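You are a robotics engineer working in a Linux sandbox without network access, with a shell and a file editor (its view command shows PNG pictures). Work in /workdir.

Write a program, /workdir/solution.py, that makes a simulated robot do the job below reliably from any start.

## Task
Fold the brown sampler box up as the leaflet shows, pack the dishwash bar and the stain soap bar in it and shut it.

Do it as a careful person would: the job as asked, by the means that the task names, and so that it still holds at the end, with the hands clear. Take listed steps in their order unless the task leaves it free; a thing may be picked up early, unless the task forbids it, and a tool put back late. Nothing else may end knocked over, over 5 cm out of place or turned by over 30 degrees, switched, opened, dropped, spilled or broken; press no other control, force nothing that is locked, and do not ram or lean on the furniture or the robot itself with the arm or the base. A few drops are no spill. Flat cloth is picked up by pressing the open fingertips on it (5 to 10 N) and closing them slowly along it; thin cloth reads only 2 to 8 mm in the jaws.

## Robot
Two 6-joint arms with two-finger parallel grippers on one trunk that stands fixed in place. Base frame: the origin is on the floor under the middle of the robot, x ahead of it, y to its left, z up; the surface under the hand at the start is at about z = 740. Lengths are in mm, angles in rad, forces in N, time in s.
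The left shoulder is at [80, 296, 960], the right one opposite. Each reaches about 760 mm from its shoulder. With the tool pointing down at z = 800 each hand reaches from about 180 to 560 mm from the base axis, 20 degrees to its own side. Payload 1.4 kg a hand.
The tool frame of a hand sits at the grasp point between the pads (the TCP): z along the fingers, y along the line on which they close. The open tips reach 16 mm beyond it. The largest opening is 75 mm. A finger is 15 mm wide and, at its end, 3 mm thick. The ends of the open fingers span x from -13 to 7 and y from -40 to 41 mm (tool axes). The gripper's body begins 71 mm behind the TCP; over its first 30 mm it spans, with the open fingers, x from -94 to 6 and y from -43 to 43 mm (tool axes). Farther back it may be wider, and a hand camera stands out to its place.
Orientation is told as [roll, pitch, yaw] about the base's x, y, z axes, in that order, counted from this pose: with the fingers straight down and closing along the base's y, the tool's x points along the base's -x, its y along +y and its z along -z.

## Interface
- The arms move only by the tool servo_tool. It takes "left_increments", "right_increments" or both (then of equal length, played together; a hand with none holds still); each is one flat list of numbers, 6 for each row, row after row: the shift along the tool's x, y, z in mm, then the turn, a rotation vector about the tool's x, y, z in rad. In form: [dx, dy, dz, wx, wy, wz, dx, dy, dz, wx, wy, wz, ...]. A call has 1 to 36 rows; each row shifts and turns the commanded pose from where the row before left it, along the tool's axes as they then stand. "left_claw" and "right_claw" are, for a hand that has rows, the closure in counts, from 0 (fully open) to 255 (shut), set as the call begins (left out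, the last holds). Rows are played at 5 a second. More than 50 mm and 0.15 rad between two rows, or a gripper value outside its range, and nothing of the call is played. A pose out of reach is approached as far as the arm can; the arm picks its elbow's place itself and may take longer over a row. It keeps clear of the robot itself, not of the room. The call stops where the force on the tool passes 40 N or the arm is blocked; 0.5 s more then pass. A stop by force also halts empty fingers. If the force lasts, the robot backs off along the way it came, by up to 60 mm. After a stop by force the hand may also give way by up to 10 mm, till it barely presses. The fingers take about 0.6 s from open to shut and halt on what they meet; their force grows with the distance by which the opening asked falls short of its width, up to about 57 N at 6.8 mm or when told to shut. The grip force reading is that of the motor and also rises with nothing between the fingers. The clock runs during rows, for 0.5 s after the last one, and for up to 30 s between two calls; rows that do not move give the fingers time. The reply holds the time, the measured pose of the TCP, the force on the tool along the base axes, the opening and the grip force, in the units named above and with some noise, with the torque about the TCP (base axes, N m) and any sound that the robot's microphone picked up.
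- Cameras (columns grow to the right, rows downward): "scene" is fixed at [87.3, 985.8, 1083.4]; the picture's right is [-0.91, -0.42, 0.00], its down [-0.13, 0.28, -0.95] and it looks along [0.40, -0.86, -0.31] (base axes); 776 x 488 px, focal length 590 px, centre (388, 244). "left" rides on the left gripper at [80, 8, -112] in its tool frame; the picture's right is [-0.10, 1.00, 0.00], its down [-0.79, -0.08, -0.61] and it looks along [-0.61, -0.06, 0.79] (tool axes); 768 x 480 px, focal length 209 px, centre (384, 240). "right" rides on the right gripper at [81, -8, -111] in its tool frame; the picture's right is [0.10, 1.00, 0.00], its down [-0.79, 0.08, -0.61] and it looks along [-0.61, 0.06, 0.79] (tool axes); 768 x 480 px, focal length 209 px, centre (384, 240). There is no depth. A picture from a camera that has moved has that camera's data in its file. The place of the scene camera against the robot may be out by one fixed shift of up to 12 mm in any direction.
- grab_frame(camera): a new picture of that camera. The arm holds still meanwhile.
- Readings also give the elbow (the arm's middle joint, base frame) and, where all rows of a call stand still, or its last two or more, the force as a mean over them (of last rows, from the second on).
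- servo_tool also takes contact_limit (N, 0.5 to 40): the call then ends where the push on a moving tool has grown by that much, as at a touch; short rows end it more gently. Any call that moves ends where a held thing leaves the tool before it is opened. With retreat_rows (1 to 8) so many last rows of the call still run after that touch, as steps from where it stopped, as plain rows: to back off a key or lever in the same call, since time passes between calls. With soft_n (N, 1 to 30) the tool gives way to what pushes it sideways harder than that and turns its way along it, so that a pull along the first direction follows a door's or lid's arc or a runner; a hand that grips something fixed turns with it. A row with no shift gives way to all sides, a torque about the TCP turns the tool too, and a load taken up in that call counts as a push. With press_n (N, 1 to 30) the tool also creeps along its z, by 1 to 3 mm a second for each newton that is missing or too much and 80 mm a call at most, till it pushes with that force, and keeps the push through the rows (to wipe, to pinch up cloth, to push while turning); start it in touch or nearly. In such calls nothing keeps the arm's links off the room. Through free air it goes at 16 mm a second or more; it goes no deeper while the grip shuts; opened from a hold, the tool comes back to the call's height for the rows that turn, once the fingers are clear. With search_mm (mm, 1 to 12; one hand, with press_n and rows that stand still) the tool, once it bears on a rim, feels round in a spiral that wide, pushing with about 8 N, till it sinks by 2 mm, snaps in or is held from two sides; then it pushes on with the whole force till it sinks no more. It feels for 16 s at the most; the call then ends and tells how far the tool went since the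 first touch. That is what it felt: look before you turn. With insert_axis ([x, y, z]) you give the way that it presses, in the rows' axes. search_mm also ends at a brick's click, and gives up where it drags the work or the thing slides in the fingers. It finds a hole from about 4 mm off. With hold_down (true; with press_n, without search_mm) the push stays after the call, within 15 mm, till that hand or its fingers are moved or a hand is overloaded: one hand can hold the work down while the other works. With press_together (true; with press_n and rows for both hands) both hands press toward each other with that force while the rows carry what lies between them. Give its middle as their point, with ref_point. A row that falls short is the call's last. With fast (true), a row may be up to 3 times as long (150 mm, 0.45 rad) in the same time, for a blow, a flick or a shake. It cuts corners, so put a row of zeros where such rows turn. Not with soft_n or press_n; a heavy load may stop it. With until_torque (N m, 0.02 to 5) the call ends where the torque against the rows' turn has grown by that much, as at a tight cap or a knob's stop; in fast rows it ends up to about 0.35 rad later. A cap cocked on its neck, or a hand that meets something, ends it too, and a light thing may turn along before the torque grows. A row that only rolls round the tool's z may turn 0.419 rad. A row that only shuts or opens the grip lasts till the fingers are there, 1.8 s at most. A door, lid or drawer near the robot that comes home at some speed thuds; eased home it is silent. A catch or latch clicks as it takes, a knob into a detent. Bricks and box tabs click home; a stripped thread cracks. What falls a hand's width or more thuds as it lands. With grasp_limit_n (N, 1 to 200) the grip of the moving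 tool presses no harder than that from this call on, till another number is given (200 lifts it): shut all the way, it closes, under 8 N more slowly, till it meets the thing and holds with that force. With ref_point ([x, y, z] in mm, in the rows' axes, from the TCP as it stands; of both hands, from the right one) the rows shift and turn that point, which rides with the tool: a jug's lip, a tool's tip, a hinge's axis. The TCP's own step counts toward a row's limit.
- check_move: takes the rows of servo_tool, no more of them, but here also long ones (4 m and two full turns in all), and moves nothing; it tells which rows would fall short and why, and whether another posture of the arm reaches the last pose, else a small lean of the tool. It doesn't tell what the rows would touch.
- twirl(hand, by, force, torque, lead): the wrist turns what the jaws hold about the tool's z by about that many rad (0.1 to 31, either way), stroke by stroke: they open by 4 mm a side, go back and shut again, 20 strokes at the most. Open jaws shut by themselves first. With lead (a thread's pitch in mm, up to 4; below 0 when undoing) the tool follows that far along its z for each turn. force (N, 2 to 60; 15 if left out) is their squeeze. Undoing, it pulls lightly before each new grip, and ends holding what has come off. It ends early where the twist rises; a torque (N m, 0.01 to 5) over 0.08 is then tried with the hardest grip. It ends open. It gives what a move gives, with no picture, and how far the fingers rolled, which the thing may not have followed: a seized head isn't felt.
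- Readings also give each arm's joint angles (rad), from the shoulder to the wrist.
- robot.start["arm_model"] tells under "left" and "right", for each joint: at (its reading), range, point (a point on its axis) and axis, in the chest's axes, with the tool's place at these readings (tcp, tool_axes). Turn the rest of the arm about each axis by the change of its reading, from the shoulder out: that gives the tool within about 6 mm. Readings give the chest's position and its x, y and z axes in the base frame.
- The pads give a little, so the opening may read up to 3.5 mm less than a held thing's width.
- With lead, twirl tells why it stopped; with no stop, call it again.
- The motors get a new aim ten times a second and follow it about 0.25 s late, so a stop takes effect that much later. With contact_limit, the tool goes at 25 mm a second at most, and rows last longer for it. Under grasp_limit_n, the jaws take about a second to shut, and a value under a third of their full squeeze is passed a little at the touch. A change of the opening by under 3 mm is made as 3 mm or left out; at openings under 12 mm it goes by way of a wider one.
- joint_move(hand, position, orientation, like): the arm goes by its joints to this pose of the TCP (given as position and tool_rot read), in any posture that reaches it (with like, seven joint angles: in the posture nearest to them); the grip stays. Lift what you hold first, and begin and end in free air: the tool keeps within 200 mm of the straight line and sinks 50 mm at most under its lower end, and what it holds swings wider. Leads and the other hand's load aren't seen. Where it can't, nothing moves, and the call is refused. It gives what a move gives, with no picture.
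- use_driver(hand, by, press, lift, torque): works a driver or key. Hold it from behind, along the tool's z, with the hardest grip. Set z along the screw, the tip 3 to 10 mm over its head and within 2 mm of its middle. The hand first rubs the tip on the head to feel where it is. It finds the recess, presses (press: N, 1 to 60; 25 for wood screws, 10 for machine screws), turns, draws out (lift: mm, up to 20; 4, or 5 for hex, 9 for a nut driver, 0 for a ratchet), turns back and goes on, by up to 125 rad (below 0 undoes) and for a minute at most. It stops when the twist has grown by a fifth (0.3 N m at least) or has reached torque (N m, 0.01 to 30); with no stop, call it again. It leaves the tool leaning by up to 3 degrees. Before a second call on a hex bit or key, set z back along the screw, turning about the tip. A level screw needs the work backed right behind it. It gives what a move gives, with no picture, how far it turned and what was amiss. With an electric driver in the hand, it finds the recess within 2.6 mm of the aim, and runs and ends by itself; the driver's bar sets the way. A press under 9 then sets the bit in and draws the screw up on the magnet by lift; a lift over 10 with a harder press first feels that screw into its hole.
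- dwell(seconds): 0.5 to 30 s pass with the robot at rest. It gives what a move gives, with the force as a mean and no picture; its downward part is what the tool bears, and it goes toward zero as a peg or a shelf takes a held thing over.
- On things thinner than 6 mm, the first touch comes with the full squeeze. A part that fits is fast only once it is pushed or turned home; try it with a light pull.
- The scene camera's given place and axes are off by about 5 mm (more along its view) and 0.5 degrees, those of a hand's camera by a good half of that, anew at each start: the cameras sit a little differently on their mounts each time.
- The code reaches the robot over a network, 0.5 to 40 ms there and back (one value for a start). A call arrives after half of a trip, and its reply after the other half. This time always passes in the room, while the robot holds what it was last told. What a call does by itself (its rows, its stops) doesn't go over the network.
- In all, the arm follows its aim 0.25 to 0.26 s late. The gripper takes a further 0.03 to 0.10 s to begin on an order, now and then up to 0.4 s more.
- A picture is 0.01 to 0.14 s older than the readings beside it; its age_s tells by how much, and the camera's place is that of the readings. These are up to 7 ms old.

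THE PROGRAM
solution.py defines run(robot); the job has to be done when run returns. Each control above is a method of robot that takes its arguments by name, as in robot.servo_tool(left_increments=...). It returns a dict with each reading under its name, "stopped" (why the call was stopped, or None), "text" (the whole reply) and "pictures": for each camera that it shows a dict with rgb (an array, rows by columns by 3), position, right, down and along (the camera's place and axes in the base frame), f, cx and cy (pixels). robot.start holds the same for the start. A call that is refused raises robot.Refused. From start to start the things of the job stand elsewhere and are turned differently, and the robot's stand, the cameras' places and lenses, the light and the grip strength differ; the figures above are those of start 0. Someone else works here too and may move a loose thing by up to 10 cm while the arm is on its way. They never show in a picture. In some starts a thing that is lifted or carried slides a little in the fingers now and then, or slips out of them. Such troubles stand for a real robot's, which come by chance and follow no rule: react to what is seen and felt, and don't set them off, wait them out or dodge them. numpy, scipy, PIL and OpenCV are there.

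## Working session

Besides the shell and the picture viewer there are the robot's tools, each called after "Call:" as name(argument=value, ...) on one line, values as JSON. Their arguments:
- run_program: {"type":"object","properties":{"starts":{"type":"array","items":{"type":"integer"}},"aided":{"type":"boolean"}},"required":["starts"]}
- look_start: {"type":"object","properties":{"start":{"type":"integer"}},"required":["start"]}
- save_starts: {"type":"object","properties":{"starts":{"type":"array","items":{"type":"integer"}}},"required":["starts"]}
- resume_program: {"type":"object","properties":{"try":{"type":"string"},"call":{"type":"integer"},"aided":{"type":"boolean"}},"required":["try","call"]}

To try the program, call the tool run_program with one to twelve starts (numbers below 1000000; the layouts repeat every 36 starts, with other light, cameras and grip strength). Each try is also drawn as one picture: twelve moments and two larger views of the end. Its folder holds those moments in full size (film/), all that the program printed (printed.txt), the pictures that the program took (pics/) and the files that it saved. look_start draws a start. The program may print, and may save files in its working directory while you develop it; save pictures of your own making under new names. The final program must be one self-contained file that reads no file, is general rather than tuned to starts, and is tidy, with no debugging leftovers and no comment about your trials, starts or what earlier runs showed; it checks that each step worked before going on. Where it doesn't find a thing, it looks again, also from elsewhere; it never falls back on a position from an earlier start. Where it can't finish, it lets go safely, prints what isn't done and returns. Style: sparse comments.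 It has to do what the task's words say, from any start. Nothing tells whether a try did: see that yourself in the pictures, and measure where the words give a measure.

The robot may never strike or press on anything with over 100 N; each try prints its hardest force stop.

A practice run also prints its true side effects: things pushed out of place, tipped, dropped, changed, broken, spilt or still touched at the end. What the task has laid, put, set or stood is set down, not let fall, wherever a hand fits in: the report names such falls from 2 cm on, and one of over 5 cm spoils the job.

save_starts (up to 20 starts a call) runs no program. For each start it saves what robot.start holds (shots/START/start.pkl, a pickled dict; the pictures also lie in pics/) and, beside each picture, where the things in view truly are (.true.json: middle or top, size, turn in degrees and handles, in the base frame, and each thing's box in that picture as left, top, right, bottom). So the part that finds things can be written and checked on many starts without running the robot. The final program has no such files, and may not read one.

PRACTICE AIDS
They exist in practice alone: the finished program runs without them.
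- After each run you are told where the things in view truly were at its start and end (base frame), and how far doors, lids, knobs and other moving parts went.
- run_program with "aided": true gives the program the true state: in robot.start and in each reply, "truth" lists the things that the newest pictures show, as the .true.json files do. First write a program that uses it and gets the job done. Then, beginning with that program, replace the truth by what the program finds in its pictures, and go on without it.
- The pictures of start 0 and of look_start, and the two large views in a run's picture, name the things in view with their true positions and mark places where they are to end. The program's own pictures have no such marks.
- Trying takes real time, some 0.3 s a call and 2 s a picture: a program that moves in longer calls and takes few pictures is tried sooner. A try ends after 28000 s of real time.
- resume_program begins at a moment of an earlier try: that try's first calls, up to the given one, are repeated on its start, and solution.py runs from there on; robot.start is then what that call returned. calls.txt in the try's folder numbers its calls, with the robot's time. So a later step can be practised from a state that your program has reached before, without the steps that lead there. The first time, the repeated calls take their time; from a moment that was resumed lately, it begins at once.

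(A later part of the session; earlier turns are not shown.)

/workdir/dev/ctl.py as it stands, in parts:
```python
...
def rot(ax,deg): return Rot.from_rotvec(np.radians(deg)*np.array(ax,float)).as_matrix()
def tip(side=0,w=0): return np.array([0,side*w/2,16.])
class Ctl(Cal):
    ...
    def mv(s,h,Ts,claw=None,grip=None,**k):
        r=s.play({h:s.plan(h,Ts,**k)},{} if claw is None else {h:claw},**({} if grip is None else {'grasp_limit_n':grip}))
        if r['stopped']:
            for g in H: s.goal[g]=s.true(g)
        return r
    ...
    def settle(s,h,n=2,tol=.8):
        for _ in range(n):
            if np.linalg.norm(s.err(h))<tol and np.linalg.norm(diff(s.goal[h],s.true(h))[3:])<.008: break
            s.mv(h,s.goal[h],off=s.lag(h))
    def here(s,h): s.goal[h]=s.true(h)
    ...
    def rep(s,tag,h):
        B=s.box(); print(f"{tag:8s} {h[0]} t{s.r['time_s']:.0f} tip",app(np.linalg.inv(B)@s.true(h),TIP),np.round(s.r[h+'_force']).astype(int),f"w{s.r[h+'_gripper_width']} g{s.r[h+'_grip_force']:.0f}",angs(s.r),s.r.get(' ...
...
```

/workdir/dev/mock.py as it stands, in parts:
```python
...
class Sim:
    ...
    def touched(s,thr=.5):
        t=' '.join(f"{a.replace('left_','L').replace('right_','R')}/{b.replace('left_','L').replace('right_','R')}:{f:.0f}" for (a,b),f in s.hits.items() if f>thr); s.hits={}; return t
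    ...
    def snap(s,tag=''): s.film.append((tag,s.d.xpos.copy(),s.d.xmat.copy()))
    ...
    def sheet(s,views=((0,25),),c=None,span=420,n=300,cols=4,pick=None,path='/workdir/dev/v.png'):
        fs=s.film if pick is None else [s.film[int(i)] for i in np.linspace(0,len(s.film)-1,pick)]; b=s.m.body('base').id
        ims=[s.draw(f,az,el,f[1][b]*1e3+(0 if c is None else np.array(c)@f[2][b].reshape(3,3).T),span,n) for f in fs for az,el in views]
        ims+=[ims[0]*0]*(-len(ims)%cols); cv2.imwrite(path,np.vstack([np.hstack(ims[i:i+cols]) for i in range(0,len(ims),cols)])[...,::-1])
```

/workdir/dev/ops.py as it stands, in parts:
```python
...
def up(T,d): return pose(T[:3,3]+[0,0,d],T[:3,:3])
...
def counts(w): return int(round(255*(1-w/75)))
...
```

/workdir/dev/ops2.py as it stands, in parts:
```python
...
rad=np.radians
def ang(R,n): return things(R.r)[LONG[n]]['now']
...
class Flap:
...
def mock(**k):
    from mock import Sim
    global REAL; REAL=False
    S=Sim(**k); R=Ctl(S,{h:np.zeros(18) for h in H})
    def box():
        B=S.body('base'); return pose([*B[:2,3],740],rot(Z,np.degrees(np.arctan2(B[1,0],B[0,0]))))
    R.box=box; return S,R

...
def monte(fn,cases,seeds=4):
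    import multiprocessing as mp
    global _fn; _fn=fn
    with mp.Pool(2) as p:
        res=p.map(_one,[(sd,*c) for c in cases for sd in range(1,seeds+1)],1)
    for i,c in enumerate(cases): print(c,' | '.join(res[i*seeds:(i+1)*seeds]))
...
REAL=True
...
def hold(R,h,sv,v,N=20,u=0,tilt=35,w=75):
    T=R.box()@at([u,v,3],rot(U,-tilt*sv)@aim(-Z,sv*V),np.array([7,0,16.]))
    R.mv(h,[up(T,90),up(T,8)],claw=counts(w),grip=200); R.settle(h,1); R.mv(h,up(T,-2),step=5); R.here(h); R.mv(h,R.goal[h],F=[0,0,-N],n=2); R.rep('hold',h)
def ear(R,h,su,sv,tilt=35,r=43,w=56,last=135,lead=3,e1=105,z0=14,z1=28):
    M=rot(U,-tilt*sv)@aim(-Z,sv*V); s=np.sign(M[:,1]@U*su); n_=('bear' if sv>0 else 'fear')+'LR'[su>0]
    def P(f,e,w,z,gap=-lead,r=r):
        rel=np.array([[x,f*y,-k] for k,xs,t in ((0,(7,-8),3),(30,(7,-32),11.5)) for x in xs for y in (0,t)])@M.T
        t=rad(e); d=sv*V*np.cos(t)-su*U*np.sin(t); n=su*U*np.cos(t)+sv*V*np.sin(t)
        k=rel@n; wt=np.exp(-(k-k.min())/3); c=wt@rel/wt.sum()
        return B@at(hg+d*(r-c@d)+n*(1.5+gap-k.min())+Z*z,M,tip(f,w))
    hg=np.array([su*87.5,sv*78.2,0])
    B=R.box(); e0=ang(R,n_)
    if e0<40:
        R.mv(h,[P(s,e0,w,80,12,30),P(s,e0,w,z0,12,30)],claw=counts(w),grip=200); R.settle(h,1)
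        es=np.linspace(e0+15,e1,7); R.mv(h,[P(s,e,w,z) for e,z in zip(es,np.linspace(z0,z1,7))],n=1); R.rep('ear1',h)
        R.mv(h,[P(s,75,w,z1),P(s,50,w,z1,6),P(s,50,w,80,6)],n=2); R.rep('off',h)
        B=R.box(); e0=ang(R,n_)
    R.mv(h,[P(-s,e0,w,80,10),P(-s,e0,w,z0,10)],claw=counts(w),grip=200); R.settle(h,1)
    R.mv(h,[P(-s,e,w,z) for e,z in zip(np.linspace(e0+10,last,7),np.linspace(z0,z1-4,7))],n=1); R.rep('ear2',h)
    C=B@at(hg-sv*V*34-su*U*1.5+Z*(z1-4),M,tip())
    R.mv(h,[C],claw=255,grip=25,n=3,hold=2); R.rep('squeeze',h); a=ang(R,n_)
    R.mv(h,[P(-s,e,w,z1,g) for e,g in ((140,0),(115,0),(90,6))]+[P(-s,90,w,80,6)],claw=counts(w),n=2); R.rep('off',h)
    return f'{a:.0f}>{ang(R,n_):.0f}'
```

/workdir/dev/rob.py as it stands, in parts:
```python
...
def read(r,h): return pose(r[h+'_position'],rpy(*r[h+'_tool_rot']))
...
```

```bash
cd /workdir; cat >> dev/ops2.py <<'E'
def clamp(R,h,su,sv,v=48,z=30,tilt=35):
    a=rad(ang(R,'side'+'LR'[su>0])); B=R.box()
    T=B@at([su*(86.5+40*np.cos(a)),sv*v,z],rot(U,-tilt*sv)@aim(-Z,sv*V),tip())
    R.mv(h,[up(T,65),up(T,0)],claw=counts(40),grip=200); R.settle(h,1); R.mv(h,T,off=R.off[h],claw=255,hold=2); R.rep('clamp',h); return B
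def unclamp(R,h):
    R.here(h); R.mv(h,R.goal[h],claw=counts(40),n=2); R.mv(h,up(R.goal[h],75))
def curl(phi,psi,c,off=1.5):
    a=rad([phi,phi+psi/2,phi+psi]); p=np.array([58.2,6.7,c])
    return np.array([0,-81.5-p@np.cos(a)-off*np.sin(a[2]),1.5+p@np.sin(a)-off*np.cos(a[2])])
def rollover(R,h,w=60,t0=30,c0=22,c1=45,dig=3,psi1=140,zs=18):
    B=R.box(); phi=ang(R,'front'); psi=ang(R,'top')+ang(R,'inner'); M=aim(-Z,-U); s=np.sign(M[:,1]@V)
    P=lambda p,t,w=w:B@at(p,rot(U,t)@M,tip(s,w)+[0,s*3,0])
    e=curl(phi,psi,61); p=np.array([0,e[1]-10,max(e[2]-12,w*np.sin(rad(t0))+8)])
    R.mv(h,[P(p+[0,0,60],t0),P(p,t0)],claw=counts(w),grip=200); R.settle(h,1)
    R.mv(h,[P(curl(a,b,c),t0) for a,b,c in zip(np.linspace(phi+15,93,5),np.linspace(psi+10,psi+25,5),np.linspace(40,c0,5))],n=2); R.rep('upright',h); R.robot.snap() if not REAL else 0
    R.mv(h,[P(curl(93,b,c,1.5-dig),t0) for b,c in zip(np.linspace(psi+35,100,3),np.linspace(c0,c1-10,3))],n=2); R.rep('level',h); R.robot.snap() if not REAL else 0
    R.mv(h,[P(curl(90,b,c,-dig),t) for b,c,t in zip(np.linspace(112,psi1,3),np.linspace(c1-6,c1,3),np.linspace(t0*.7,0,3))],n=2); R.rep('down',h); R.robot.snap() if not REAL else 0
    R.mv(h,B@at([0,-78,zs],M,tip()),claw=255,n=3,hold=2); R.rep('squeeze',h); R.robot.snap() if not REAL else 0
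    R.here(h); R.mv(h,R.goal[h],claw=counts(40),n=2); R.mv(h,up(R.goal[h],70)); R.rep('off',h)
    return ' '.join(f'{ang(R,n):.0f}' for n in ('front','top','inner','fearL','fearR','sideL','sideR'))
E
cat > /tmp/t1.py <<'E'
import os; os.environ['OMP_NUM_THREADS']='1'
import sys,time; sys.path.insert(0,'/workdir/dev')
from ops2 import *
PK=dict(left=at([330,260,900],aim(-Z,V)),right=at([330,-150,900],aim(-Z,-V)))
def fn(seed,sv,su,xc):
    o='fear' if sv>0 else 'bear'; e='bear' if sv>0 else 'fear'
    S,R=mock(box=(xc,50,0),sets={'sideR':86,'sideL':86,e+'R':-11,e+'L':-11,o+'R':97 if sv<0 else -11,o+'L':97 if sv<0 else -11},seed=seed,arms=PK)
    w,g=('left','right')[::sv]
    clamp(R,g,su,-sv); r=ear(R,w,su,sv,tilt=38); return r+f' gap{S.mingap:.0f}'
monte(fn,[(sv,su,xc) for sv in (1,-1) for su,xc in ((1,345),(-1,370))],5)
S,R=mock(box=(370,60,0),sets=dict(sideR=86,sideL=86,bearR=97,bearL=97,fearR=97,fearL=97,top=20,inner=20),seed=1,arms=PK)
hold(R,'left',1,15); print(rollover(R,'right')); print(S.touched(),S.mingap); S.sheet(((0,0),(30,45)),c=[0,-60,20],span=330)
E
time python /tmp/t1.py | cut -c1-200
```

```text
(1, 1, 345) 166>95 gap37 | 175>97 gap31 | 175>97 gap30 | 175>97 gap28 | 140>85 gap42
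(1, -1, 370) 168>97 gap33 | 175>97 gap28 | 175>97 gap30 | 175>97 gap31 | 87>67 gap44
(-1, 1, 345) 144>79 gap41 | 161>89 gap37 | 175>97 gap30 | 175>97 gap0 | 92>60 gap45
(-1, -1, 370) 85>61 gap45 | 124>79 gap40 | 175>97 gap32 | 173>98 gap28 | 144>89 gap41
hold     l t4 tip [-0.3 11.2  4.1] [ 2 -1 16] w75.0 g0 [370.0, 60.0, 742.0] -0.0 t0 risi=86 lesi=86 ribaea=97 lebaea=97 rifrea=97 lefrea=97 wato=20 inwa=20 
upright  r t11 tip [ -3.8 -85.1  59.3] [-5 -5  2] w60.0 g0 [370.0, 60.0, 742.0] 0.0 t0  
level    r t12 tip [ -3.7 -69.7  38.9] [-5 -5  2] w60.0 g0 [370.0, 60.0, 742.0] 0.0 t0  
down     r t14 tip [  0.8 -80.2  26.2] [-7 -8  0] w60.0 g0 [370.0, 60.0, 742.0] 0.0 t0  
squeeze  r t15 tip [ -0.7 -79.7  21.3] [ -7 -10   4] w2.2 g57 [370.0, 60.0, 742.0] 0.0 t0 rifrea=89 
off      r t17 tip [  0.7 -79.1  89. ] [-2 -2 -3] w40.0 g0 [370.0, 60.0, 742.0] 0.0 t0 rifrea=97 
0 20 20 97 97 86 86
base/Lp0:9 base/Lm0:3 Lp2/Rplate:6 fearR/Rp0:56 fearR/Rm0:57 -0.008709055789886157
real	0m25.968s
user	0m47.770s
sys	0m0.220s
```

View /workdir/dev/v.png

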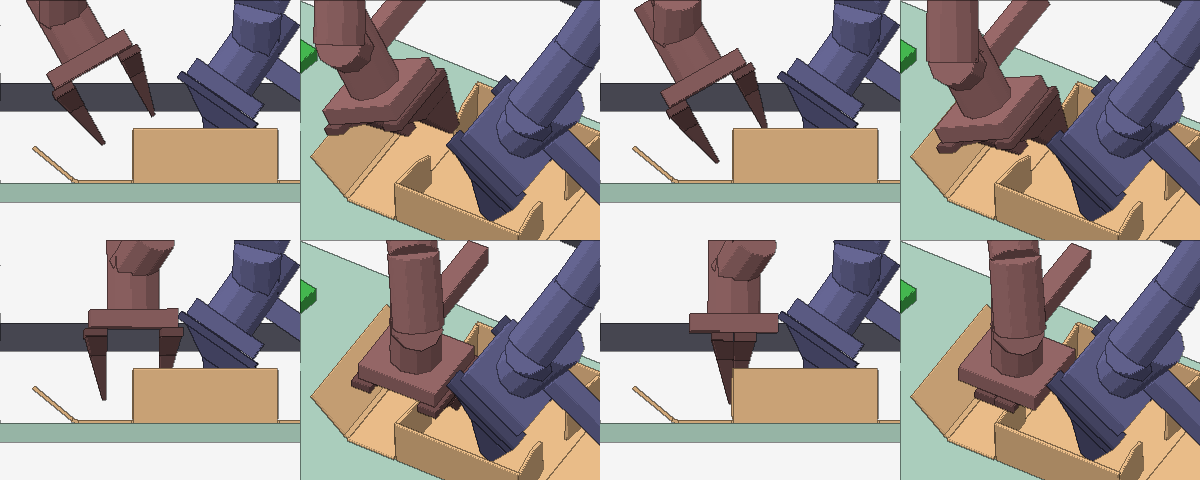

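```bash
cd /workdir; cat > /tmp/t1.py <<'E'
import os; os.environ['OMP_NUM_THREADS']='1'
import sys,time; sys.path.insert(0,'/workdir/dev')
from ops2 import *
PK=dict(left=at([330,260,900],aim(-Z,V)),right=at([330,-150,900],aim(-Z,-V)))
def fn(seed,last,lead,r,z0,z1):
    sv=(1,-1)[seed%2]; su,xc=((1,345),(-1,370))[seed//2%2]
    o='fear' if sv>0 else 'bear'; e='bear' if sv>0 else 'fear'
    S,R=mock(box=(xc,50,0),sets={'sideR':86,'sideL':86,e+'R':-11,e+'L':-11,o+'R':97 if sv<0 else -11,o+'L':97 if sv<0 else -11},seed=seed,arms=PK)
    w,g=('left','right')[::sv]
    clamp(R,g,su,-sv); r=ear(R,w,su,sv,tilt=38,last=last,lead=lead,r=r,z0=z0,z1=z1); return r+f' {S.mingap:.0f}'
monte(fn,[(150,5,43,14,28),(155,8,43,14,28),(155,8,48,14,28),(155,5,48,12,36),(165,5,46,20,30)],10)
E
time python /tmp/t1.py | cut -c1-200
```

```text
(150, 5, 43, 14, 28) 175>97 35 | 176>97 24 | 175>97 25 | 175>97 28 | 141>88 35 | 175>97 27 | 175>97 29 | 176>97 30 | 175>97 29 | 175>97 26
(155, 8, 43, 14, 28) 175>97 31 | 176>98 23 | 175>98 0 | 175>97 26 | 160>89 32 | 175>97 25 | 175>98 23 | 175>97 28 | 175>97 0 | 175>97 28
(155, 8, 48, 14, 28) 175>98 26 | 176>98 17 | 176>98 20 | 175>97 0 | 174>97 25 | 175>98 0 | 175>98 25 | 175>97 0 | 176>97 21 | 176>97 0
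(155, 5, 48, 12, 36) 175>98 27 | 176>98 0 | 176>98 23 | 176>98 22 | 172>97 28 | 175>98 25 | 175>98 21 | 175>97 25 | 175>97 25 | 176>97 24
(165, 5, 46, 20, 30) 175>97 28 | 176>98 20 | 176>98 22 | 175>97 20 | 165>97 27 | 176>98 0 | 176>98 22 | 175>97 21 | 175>97 20 | 176>97 25
real	0m57.967s
user	1m54.294s
sys	0m0.201s
```

```bash
cd /workdir; python - <<'E'
s=open('dev/ops2.py').read()
s=s.replace("tilt=35,r=43,w=56,last=135,lead=3,e1=105,z0=14,z1=28","tilt=38,r=47,w=56,last=155,lead=5,e1=105,z0=12,z1=34")
a=s.index('def rollover(')
s=s[:a]+'''def shot(R):
    if not REAL: R.robot.snap()
def rollover(R,h,w=60,t0=30,c0=22,c1=45,dig=3,psi1=140,zs=18,u=-20,over=95,t1=0):
    B=R.box(); phi=ang(R,'front'); psi=ang(R,'top')+ang(R,'inner'); M=aim(-Z,-U); s=np.sign(M[:,1]@V)
    def P(p,t,w=w): return B@at(p+U*u,rot(U,min(t,np.degrees(np.arcsin(min(1,(p[2]-8)/w)))))@M,tip(s,w)+[0,s*3,0])
    e=curl(phi,psi,61); p=np.array([0,e[1]-10,max(e[2]-14,20)])
    R.mv(h,[P(p+[0,0,60],20),P(p,t0)],claw=counts(w),grip=200); R.settle(h,1); shot(R)
    R.mv(h,[P(curl(a,b,c),t0) for a,b,c in zip(np.linspace(phi+15,over,5),np.linspace(psi+8,max(psi+20,70),5),np.linspace(40,c0,5))],n=2); R.rep('upright',h); shot(R)
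    R.mv(h,[P(curl(over,b,c,1.5-dig),t0) for b,c in zip(np.linspace(max(psi+25,80),100,3),np.linspace(c0,c1-10,3))],n=2); R.rep('level',h); shot(R)
    R.mv(h,[P(curl(90,b,c,-dig),t) for b,c,t in zip(np.linspace(112,psi1,3),np.linspace(c1-6,c1,3),np.linspace(t0*.7,t1,3))],n=2); R.rep('down',h); shot(R)
    R.mv(h,B@at([u,-78,zs],M,tip()),claw=255,n=3,hold=2); R.rep('squeeze',h); shot(R)
    R.here(h); R.mv(h,R.goal[h],claw=counts(40),n=2); R.mv(h,up(R.goal[h],70)); R.rep('off',h); shot(R)
    return ' '.join(f'{ang(R,n):.0f}' for n in ('front','top','inner','fearL','fearR','sideL','sideR'))
'''
open('dev/ops2.py','w').write(s)
E
cat > /tmp/t1.py <<'E'
import os; os.environ['OMP_NUM_THREADS']='1'
import sys,time; sys.path.insert(0,'/workdir/dev')
from ops2 import *
PK=dict(left=at([330,260,900],aim(-Z,V)),right=at([330,-150,900],aim(-Z,-V)))
S,R=mock(box=(370,50,0),sets=dict(sideR=86,sideL=86,bearR=97,bearL=97,fearR=97,fearL=97,top=30,inner=30),seed=1,arms=PK)
clamp(R,'left',-1,1); print(rollover(R,'right')); print(S.touched(),S.mingap); S.sheet(((0,0),(-30,45)),c=[0,-60,20],span=330)
E
time python /tmp/t1.py | cut -c1-200
```

```text
clamp    l t4 tip [-86.6  48.   29.3] [1 1 5] w2.8 g57 [367.0, 49.0, 742.0] 0.1 t0 risi=86 lesi=90 ribaea=97 lebaea=97 rifrea=97 lefrea=97 wato=30 inwa=30 
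upright  r t10 tip [ -23.3 -106.1   45.8] [-4 -9  3] w60.3 g2 [364.0, 64.0, 742.0] 1.9 t0 frwa=31 wato=32 
level    r t12 tip [-24.4 -94.2  31.2] [-4 -8  2] w60.0 g0 [365.0, 66.0, 745.0] 2.1 t2 lesi=92 lefrea=105 
down     r t13 tip [ -17.4 -106.4   25.5] [ -4 -11   1] w60.2 g2 [363.0, 64.0, 745.0] 1.7 t2 lefrea=97 frwa=29 bawa=2 
squeeze  r t15 tip [ -18.1 -115.9   32.5] [  2 -10  22] w11.6 g57 [359.0, 72.0, 742.0] 1.9 t0 frwa=48 wato=44 inwa=11 bawa=-0 
off      r t16 tip [ -19.2 -102.8  100.3] [-1 -3 -3] w40.1 g1 [364.0, 55.0, 748.0] 1.0 t3 frwa=30 wato=35 inwa=35 bawa=3 
30 35 35 97 97 91 86
bearL/Lp0:2 Lp0/sideL:76 Lm0/sideL:77 inner/Rp0:5 inner/Rm0:25 Rm0/top:38 fearL/Rp0:3 inner/Rplate:10 front/Rp0:52 inner/Rp1:4 inner/Rp2:5 Lm1/sideL:34 69.87212168758194
real	0m3.783s
user	0m3.468s
sys	0m0.129s
```

View /workdir/dev/v.png

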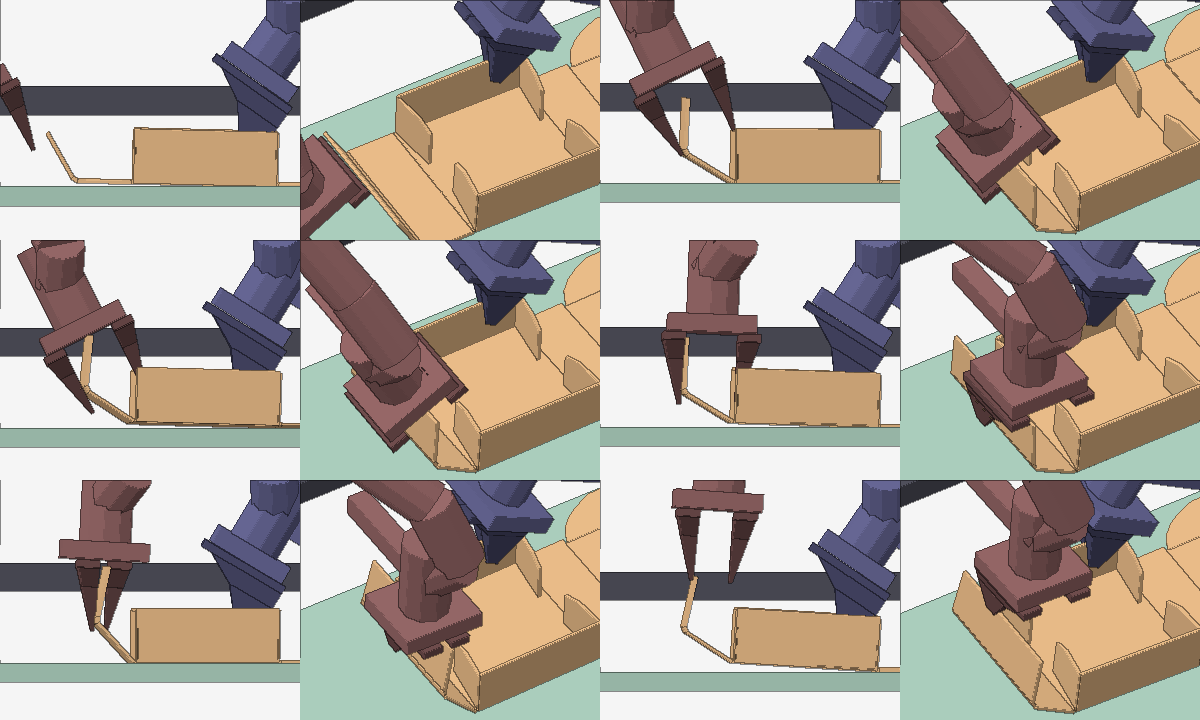

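```bash
cd /workdir; python - <<'E'
s=open('dev/ops2.py').read()
a=s.index('def rollover(')
s=s[:a]+'''def rollover(R,h,t0=58,r=50,c=40,lead=5,zs=18,u=-20,mid=(100,125,150)):
    B=R.box(); phi=ang(R,'front'); M=aim(-Z,-U); s=-np.sign(M[:,1]@V)
    P=lambda v,z,t,w:B@at([u,v-81.5,z],rot(U,t)@M,tip(s,w))
    arc=lambda a,r:(-r*np.cos(rad(a))-1.5*np.sin(rad(a)),1.5+r*np.sin(rad(a))-1.5*np.cos(rad(a)))
    e=curl(phi,ang(R,'top')+ang(R,'inner'),61); v0=e[1]+81.5-8
    R.mv(h,[P(v0,70,40,75),P(v0,12,40,75)],claw=0,grip=200); R.settle(h,1); shot(R)
    R.mv(h,[P(-62,12,45,75)]+[P(*arc(a,rr),t,75) for a,rr,t in zip(np.linspace(22,90+lead,7),np.linspace(58,r,7),np.linspace(48,t0,7))],n=1); R.rep('upright',h); shot(R)
    for psi in mid:
        b=rad(180-psi)/2; w=2*c*np.sin(b)+7*np.cos(b)
        R.mv(h,P(-1.5+lead,61-c,np.degrees(b),w),claw=counts(w),n=3); R.rep(f'v{psi}',h); shot(R)
    R.mv(h,P(-1.5,zs,0,9),claw=255,n=3,hold=2); R.rep('squeeze',h); shot(R)
    R.here(h); R.mv(h,R.goal[h],claw=counts(40),n=2); R.mv(h,up(R.goal[h],70)); R.rep('off',h)
    return ' '.join(f'{ang(R,n):.0f}' for n in ('front','top','inner','fearL','fearR','sideL','sideR'))
'''
open('dev/ops2.py','w').write(s)
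E
time python /tmp/t1.py | cut -c1-200
```

```text
clamp    l t4 tip [-86.6  48.   29.3] [1 1 5] w2.8 g57 [367.0, 49.0, 742.0] 0.1 t0 risi=86 lesi=90 ribaea=97 lebaea=97 rifrea=97 lefrea=97 wato=30 inwa=30 
upright  r t10 tip [-28.4 -79.9  95.4] [  2 -10  13] w74.7 g0 [370.0, 71.0, 741.0] 3.4 t0 frwa=52 wato=54 inwa=49 
v100     r t11 tip [-26.9 -64.4  76.4] [  0 -12  29] w55.3 g0 [371.0, 74.0, 741.0] 3.6 t1 risi=88 rifrea=100 lefrea=99 frwa=49 wato=65 inwa=55 
v125     r t12 tip [-26.6 -59.1  69.5] [  2 -10  35] w42.5 g0 [375.0, 75.0, 742.0] 3.9 t0 frwa=51 
v150     r t13 tip [-26.7 -69.6  58.8] [ 2 -9 38] w26.9 g0 [372.0, 76.0, 742.0] 3.5 t1 rifrea=96 frwa=43 
STOP force limit
squeeze  r t13 tip [-29.3 -78.7  55.1] [2 0 3] w-0.4 g56 [373.0, 73.0, 742.0] 2.5 t0 risi=86 lefrea=97 frwa=28 wato=34 inwa=30 
off      r t15 tip [-28.2 -78.6 121.3] [-1 -2 -4] w40.0 g0 [372.0, 73.0, 742.0] 2.7 t0  
28 34 30 97 97 90 86
bearL/Lp0:1 Lp0/sideL:96 Lm0/sideL:97 inner/Rm0:59 inner/Rp0:48 58.952333653727536
real	0m2.844s
user	0m2.712s
sys	0m0.097s
```

View /workdir/dev/v.png

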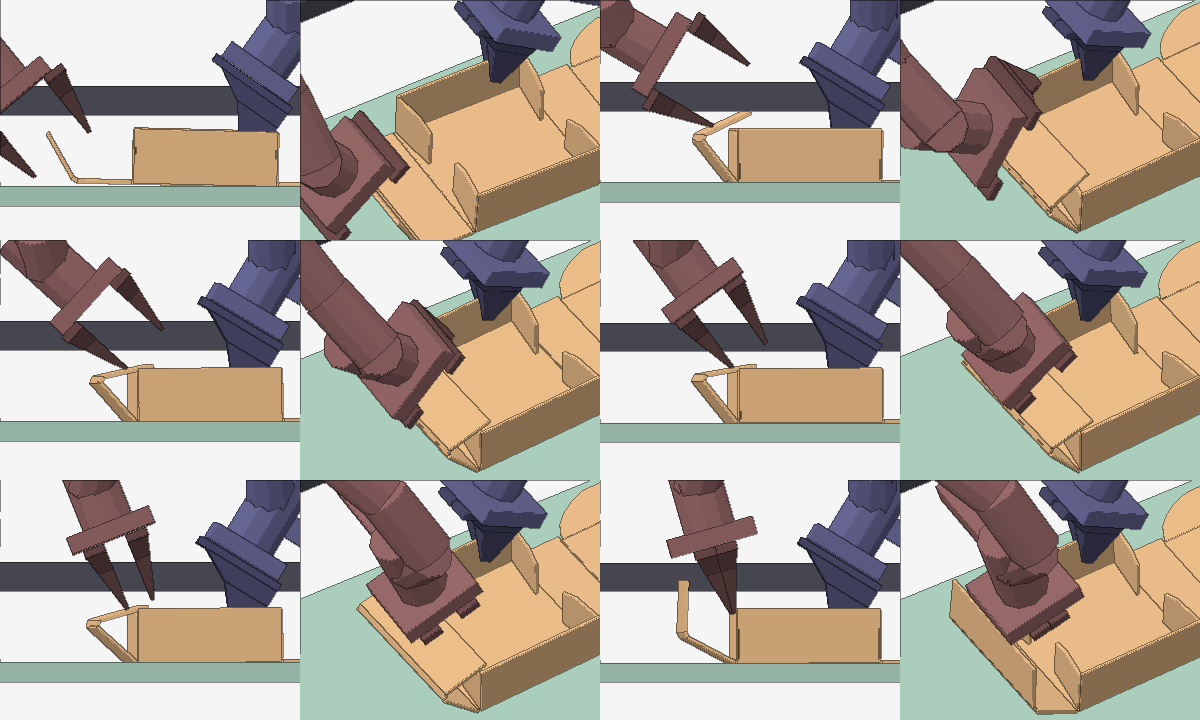

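```bash
cd /workdir; python - <<'E'
s=open('dev/ops2.py').read()
a=s.index('def rollover(')
s=s[:a]+'''LIM=np.array([.022,.028,.024,.18,.16,.05])
def firm(R,h,Ts,**k):
    for T in Ts:
        lag=R.lag(h); R.mv(h,T,off=lag/max(1,(abs(lag)/LIM).max()),**k)
def rollover(R,h,t0=58,r=50,c=40,lead=3,zs=18,u=-20,mid=(95,115,135,155)):
    M=aim(-Z,-U); s=-np.sign(M[:,1]@V)
    P=lambda v,z,t,w:B@at([u,v-81.5,z],rot(U,t)@M,tip(s,w))
    arc=lambda a,r,d=1.5:(-r*np.cos(rad(a))-d*np.sin(rad(a)),1.5+r*np.sin(rad(a))-d*np.cos(rad(a)))
    for k in range(2):
        B=R.box(); phi=ang(R,'front')
        e=curl(phi,ang(R,'top')+ang(R,'inner'),61); v0=min(e[1]+81.5,-60*np.cos(rad(phi)))-10
        if phi>18: break
        R.mv(h,[P(v0,80,35,0),P(v0,14,35,0)],claw=255,grip=200); R.settle(h,1)
        firm(R,h,[[P(-62,14,35,0),P(*arc(25,60),35,0)],[P(*arc(a,60),35,0) for a in (40,55,68)]],n=2); R.rep('lift',h)
        R.mv(h,[P(*arc(45,66),35,0),P(v0,50,35,0)]); R.rep('lifted',h)
    v,z=arc(phi,50,9); z=max(z,5)
    R.mv(h,[P(v0-8,70,45,75),P(v0-8,z,45,75)],claw=0,grip=200); R.settle(h,1); shot(R)
    W=[P(*arc(a,rr),t,75) for a,rr,t in zip(np.linspace(phi+8,90+lead,6),np.linspace(46,r,6),np.linspace(48,t0,6))]
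    firm(R,h,[[P(v,z,45,75)]+W[:2],W[2:4],W[4:],W[-1]],n=1); R.rep('upright',h); shot(R)
    for psi in mid:
        b=rad(180-psi)/2; w=2*c*np.sin(b)+7*np.cos(b)
        firm(R,h,[P(-1.5,min(r,61-c*(psi-40)/100),np.degrees(b),w)],claw=counts(w),n=3); R.rep(f'v{psi}',h); shot(R)
    R.mv(h,P(-1.5,zs,0,9),claw=255,n=3,hold=2); R.rep('squeeze',h); shot(R)
    R.here(h); R.mv(h,R.goal[h],claw=counts(40),n=2); R.mv(h,up(R.goal[h],70)); R.rep('off',h); shot(R)
    return ' '.join(f'{ang(R,n):.0f}' for n in ('front','top','inner'))
def bear(R,h,F):
    R.here(h); R.mv(h,R.goal[h],F=R.box()[:3,:3]@np.array(F,float),n=2); R.rep('bear',h)
'''
open('dev/ops2.py','w').write(s)
E
sed -i "s/clamp(R,'left',-1,1); print/clamp(R,'left',-1,1); bear(R,'left',[0,-4,-20]); print/; s/((0,0),(-30,45))/((0,0),)/" /tmp/t1.py
time python /tmp/t1.py | cut -c1-200
```

```text
clamp    l t4 tip [-86.6  48.   29.3] [1 1 5] w2.8 g57 [367.0, 49.0, 742.0] 0.1 t0 risi=86 lesi=90 ribaea=97 lebaea=97 rifrea=97 lefrea=97 wato=30 inwa=30 
bear     l t4 tip [-87.   48.1  25.8] [ 1  0 10] w-0.2 g57 [367.0, 51.0, 742.0] -0.0 t0  
lift     r t11 tip [ -16.6 -118.2   58.2] [  0 -10   1] w-0.4 g56 [361.0, 63.0, 742.0] 1.3 t0 lesi=92 frwa=45 wato=43 inwa=39 
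lifted   r t12 tip [ -16.  -194.5   48.6] [ 5  3 -3] w-0.4 g56 [362.0, 59.0, 742.0] 0.7 t0 lebaea=93 frwa=21 wato=30 inwa=30 
upright  r t17 tip [-29.8 -72.   82.4] [ -3 -12  -1] w75.2 g2 [366.0, 71.0, 760.0] 3.5 t13 lebaea=97 frwa=35 bawa=13 
v95      r t18 tip [-27.5 -66.8  67.1] [ -5 -10   0] w59.5 g3 [366.0, 73.0, 760.0] 3.5 t13 frwa=32 wato=32 inwa=32 
v115     r t19 tip [-29.2 -75.8  53.3] [ -5 -13  11] w52.0 g27 [368.0, 80.0, 757.0] 4.7 t11 lefrea=92 frwa=35 wato=30 inwa=38 bawa=11 
v135     r t19 tip [-32.  -88.4  32.1] [ -8 -12  11] w39.5 g20 [367.0, 86.0, 743.0] 2.6 t1 lesi=90 lefrea=88 frwa=52 wato=24 inwa=29 bawa=2 
v155     r t20 tip [-33.4 -88.6  32.4] [ -7 -10  28] w28.7 g39 [367.0, 87.0, 742.0] 2.3 t0 frwa=64 wato=14 inwa=25 
squeeze  r t22 tip [-32.9 -83.7  39.4] [-4  3 26] w11.2 g57 [367.0, 85.0, 742.0] 2.1 t0 frwa=84 wato=3 inwa=8 
off      r t23 tip [-23.6 -77.6 106.6] [ 0 -3 -3] w40.0 g0 [361.0, 75.0, 745.0] 1.7 t2 lefrea=97 frwa=49 wato=33 inwa=33 
49 33 33
bearL/Lp0:7 Lp0/sideL:109 Lm0/sideL:81 inner/Rp0:10 Rm0/top:42 front/Rm0:44 inner/Rp1:5 inner/Rplate:112 Lp1/sideL:58 Lm1/sideL:23 inner/Rp2:65 fearL/Rp0:29 inner/Rm0:7 39.962232381645975
real	0m5.185s
user	0m5.044s
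sys	0m0.108s
```

View /workdir/dev/v.png

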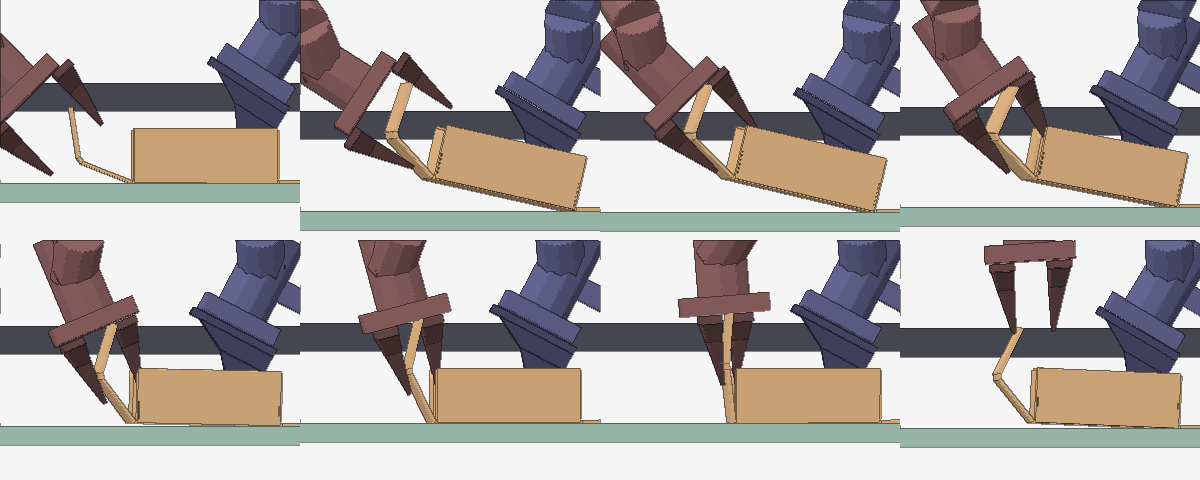

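```bash
cd /workdir; ls; ls dev; wc -l dev/*.py; cat solution.py; ls runs
```

```text
dev
pics
runs
shots
solution.py
start0
__pycache__
avg.py
cal.pkl
cal1.py
cal2.py
cal3.py
ctl.py
dry.py
geo.py
grip.py
grip2.py
last.sh
lay.py
leaf.png
mock.py
model.py
ops.py
ops2.py
par13.pkl
reach.py
rect.py
rob.py
sheet0.png
sheet1.png
sheet2.png
st2.py
stiff.py
tab.py
try_mock.py
v.png
   27 dev/avg.py
   18 dev/cal1.py
   27 dev/cal2.py
   29 dev/cal3.py
   52 dev/ctl.py
   28 dev/dry.py
   17 dev/geo.py
   13 dev/grip.py
    8 dev/grip2.py
   12 dev/lay.py
  155 dev/mock.py
   93 dev/model.py
   63 dev/ops.py
  129 dev/ops2.py
   27 dev/reach.py
   12 dev/rect.py
  102 dev/rob.py
   10 dev/st2.py
   24 dev/stiff.py
   15 dev/tab.py
    5 dev/try_mock.py
  866 total
import sys,re; sys.path.insert(0,'/workdir/dev')
from ops2 import *
def main(R):
    h='left'; R.mv(h,at([330,250,880],rpy(0,0,0)),claw=0)
    for name,M in (('fwd',rpy(0,0,0)),('side',aim(-Z,V)),('side22',rot(U,-22)@aim(-Z,V)),('fwdtilt',rot(U,-35)@rpy(0,0,0))):
        for y in (0,150,300):
            out=[]
            for z in (755,800,850):
                xs=list(range(320,110,-10)); path=[at([330,y,880],M)]+[at([x,y,z],M) for x in xs]
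                t=R.robot.check_move(left_increments=rows(R.cmd[h],path))['text']
                m=re.search(r'row (\d+)[^;]*',t)
                out.append(f"{xs[int(m[1])-2]} {m[0][6:60]}" if m else 'ok')
            print(name,y,out)
    print(t)
run=wrap(main)
003_start0
004_start13
005_start13
006_start13
007_start13
008_start13
009_start13
010_start13
011_start13
012_start13
013_start13
014_start13
015_start13
016_start13
017_start13
018_start13
019_start13
020_start13
021_start13
```

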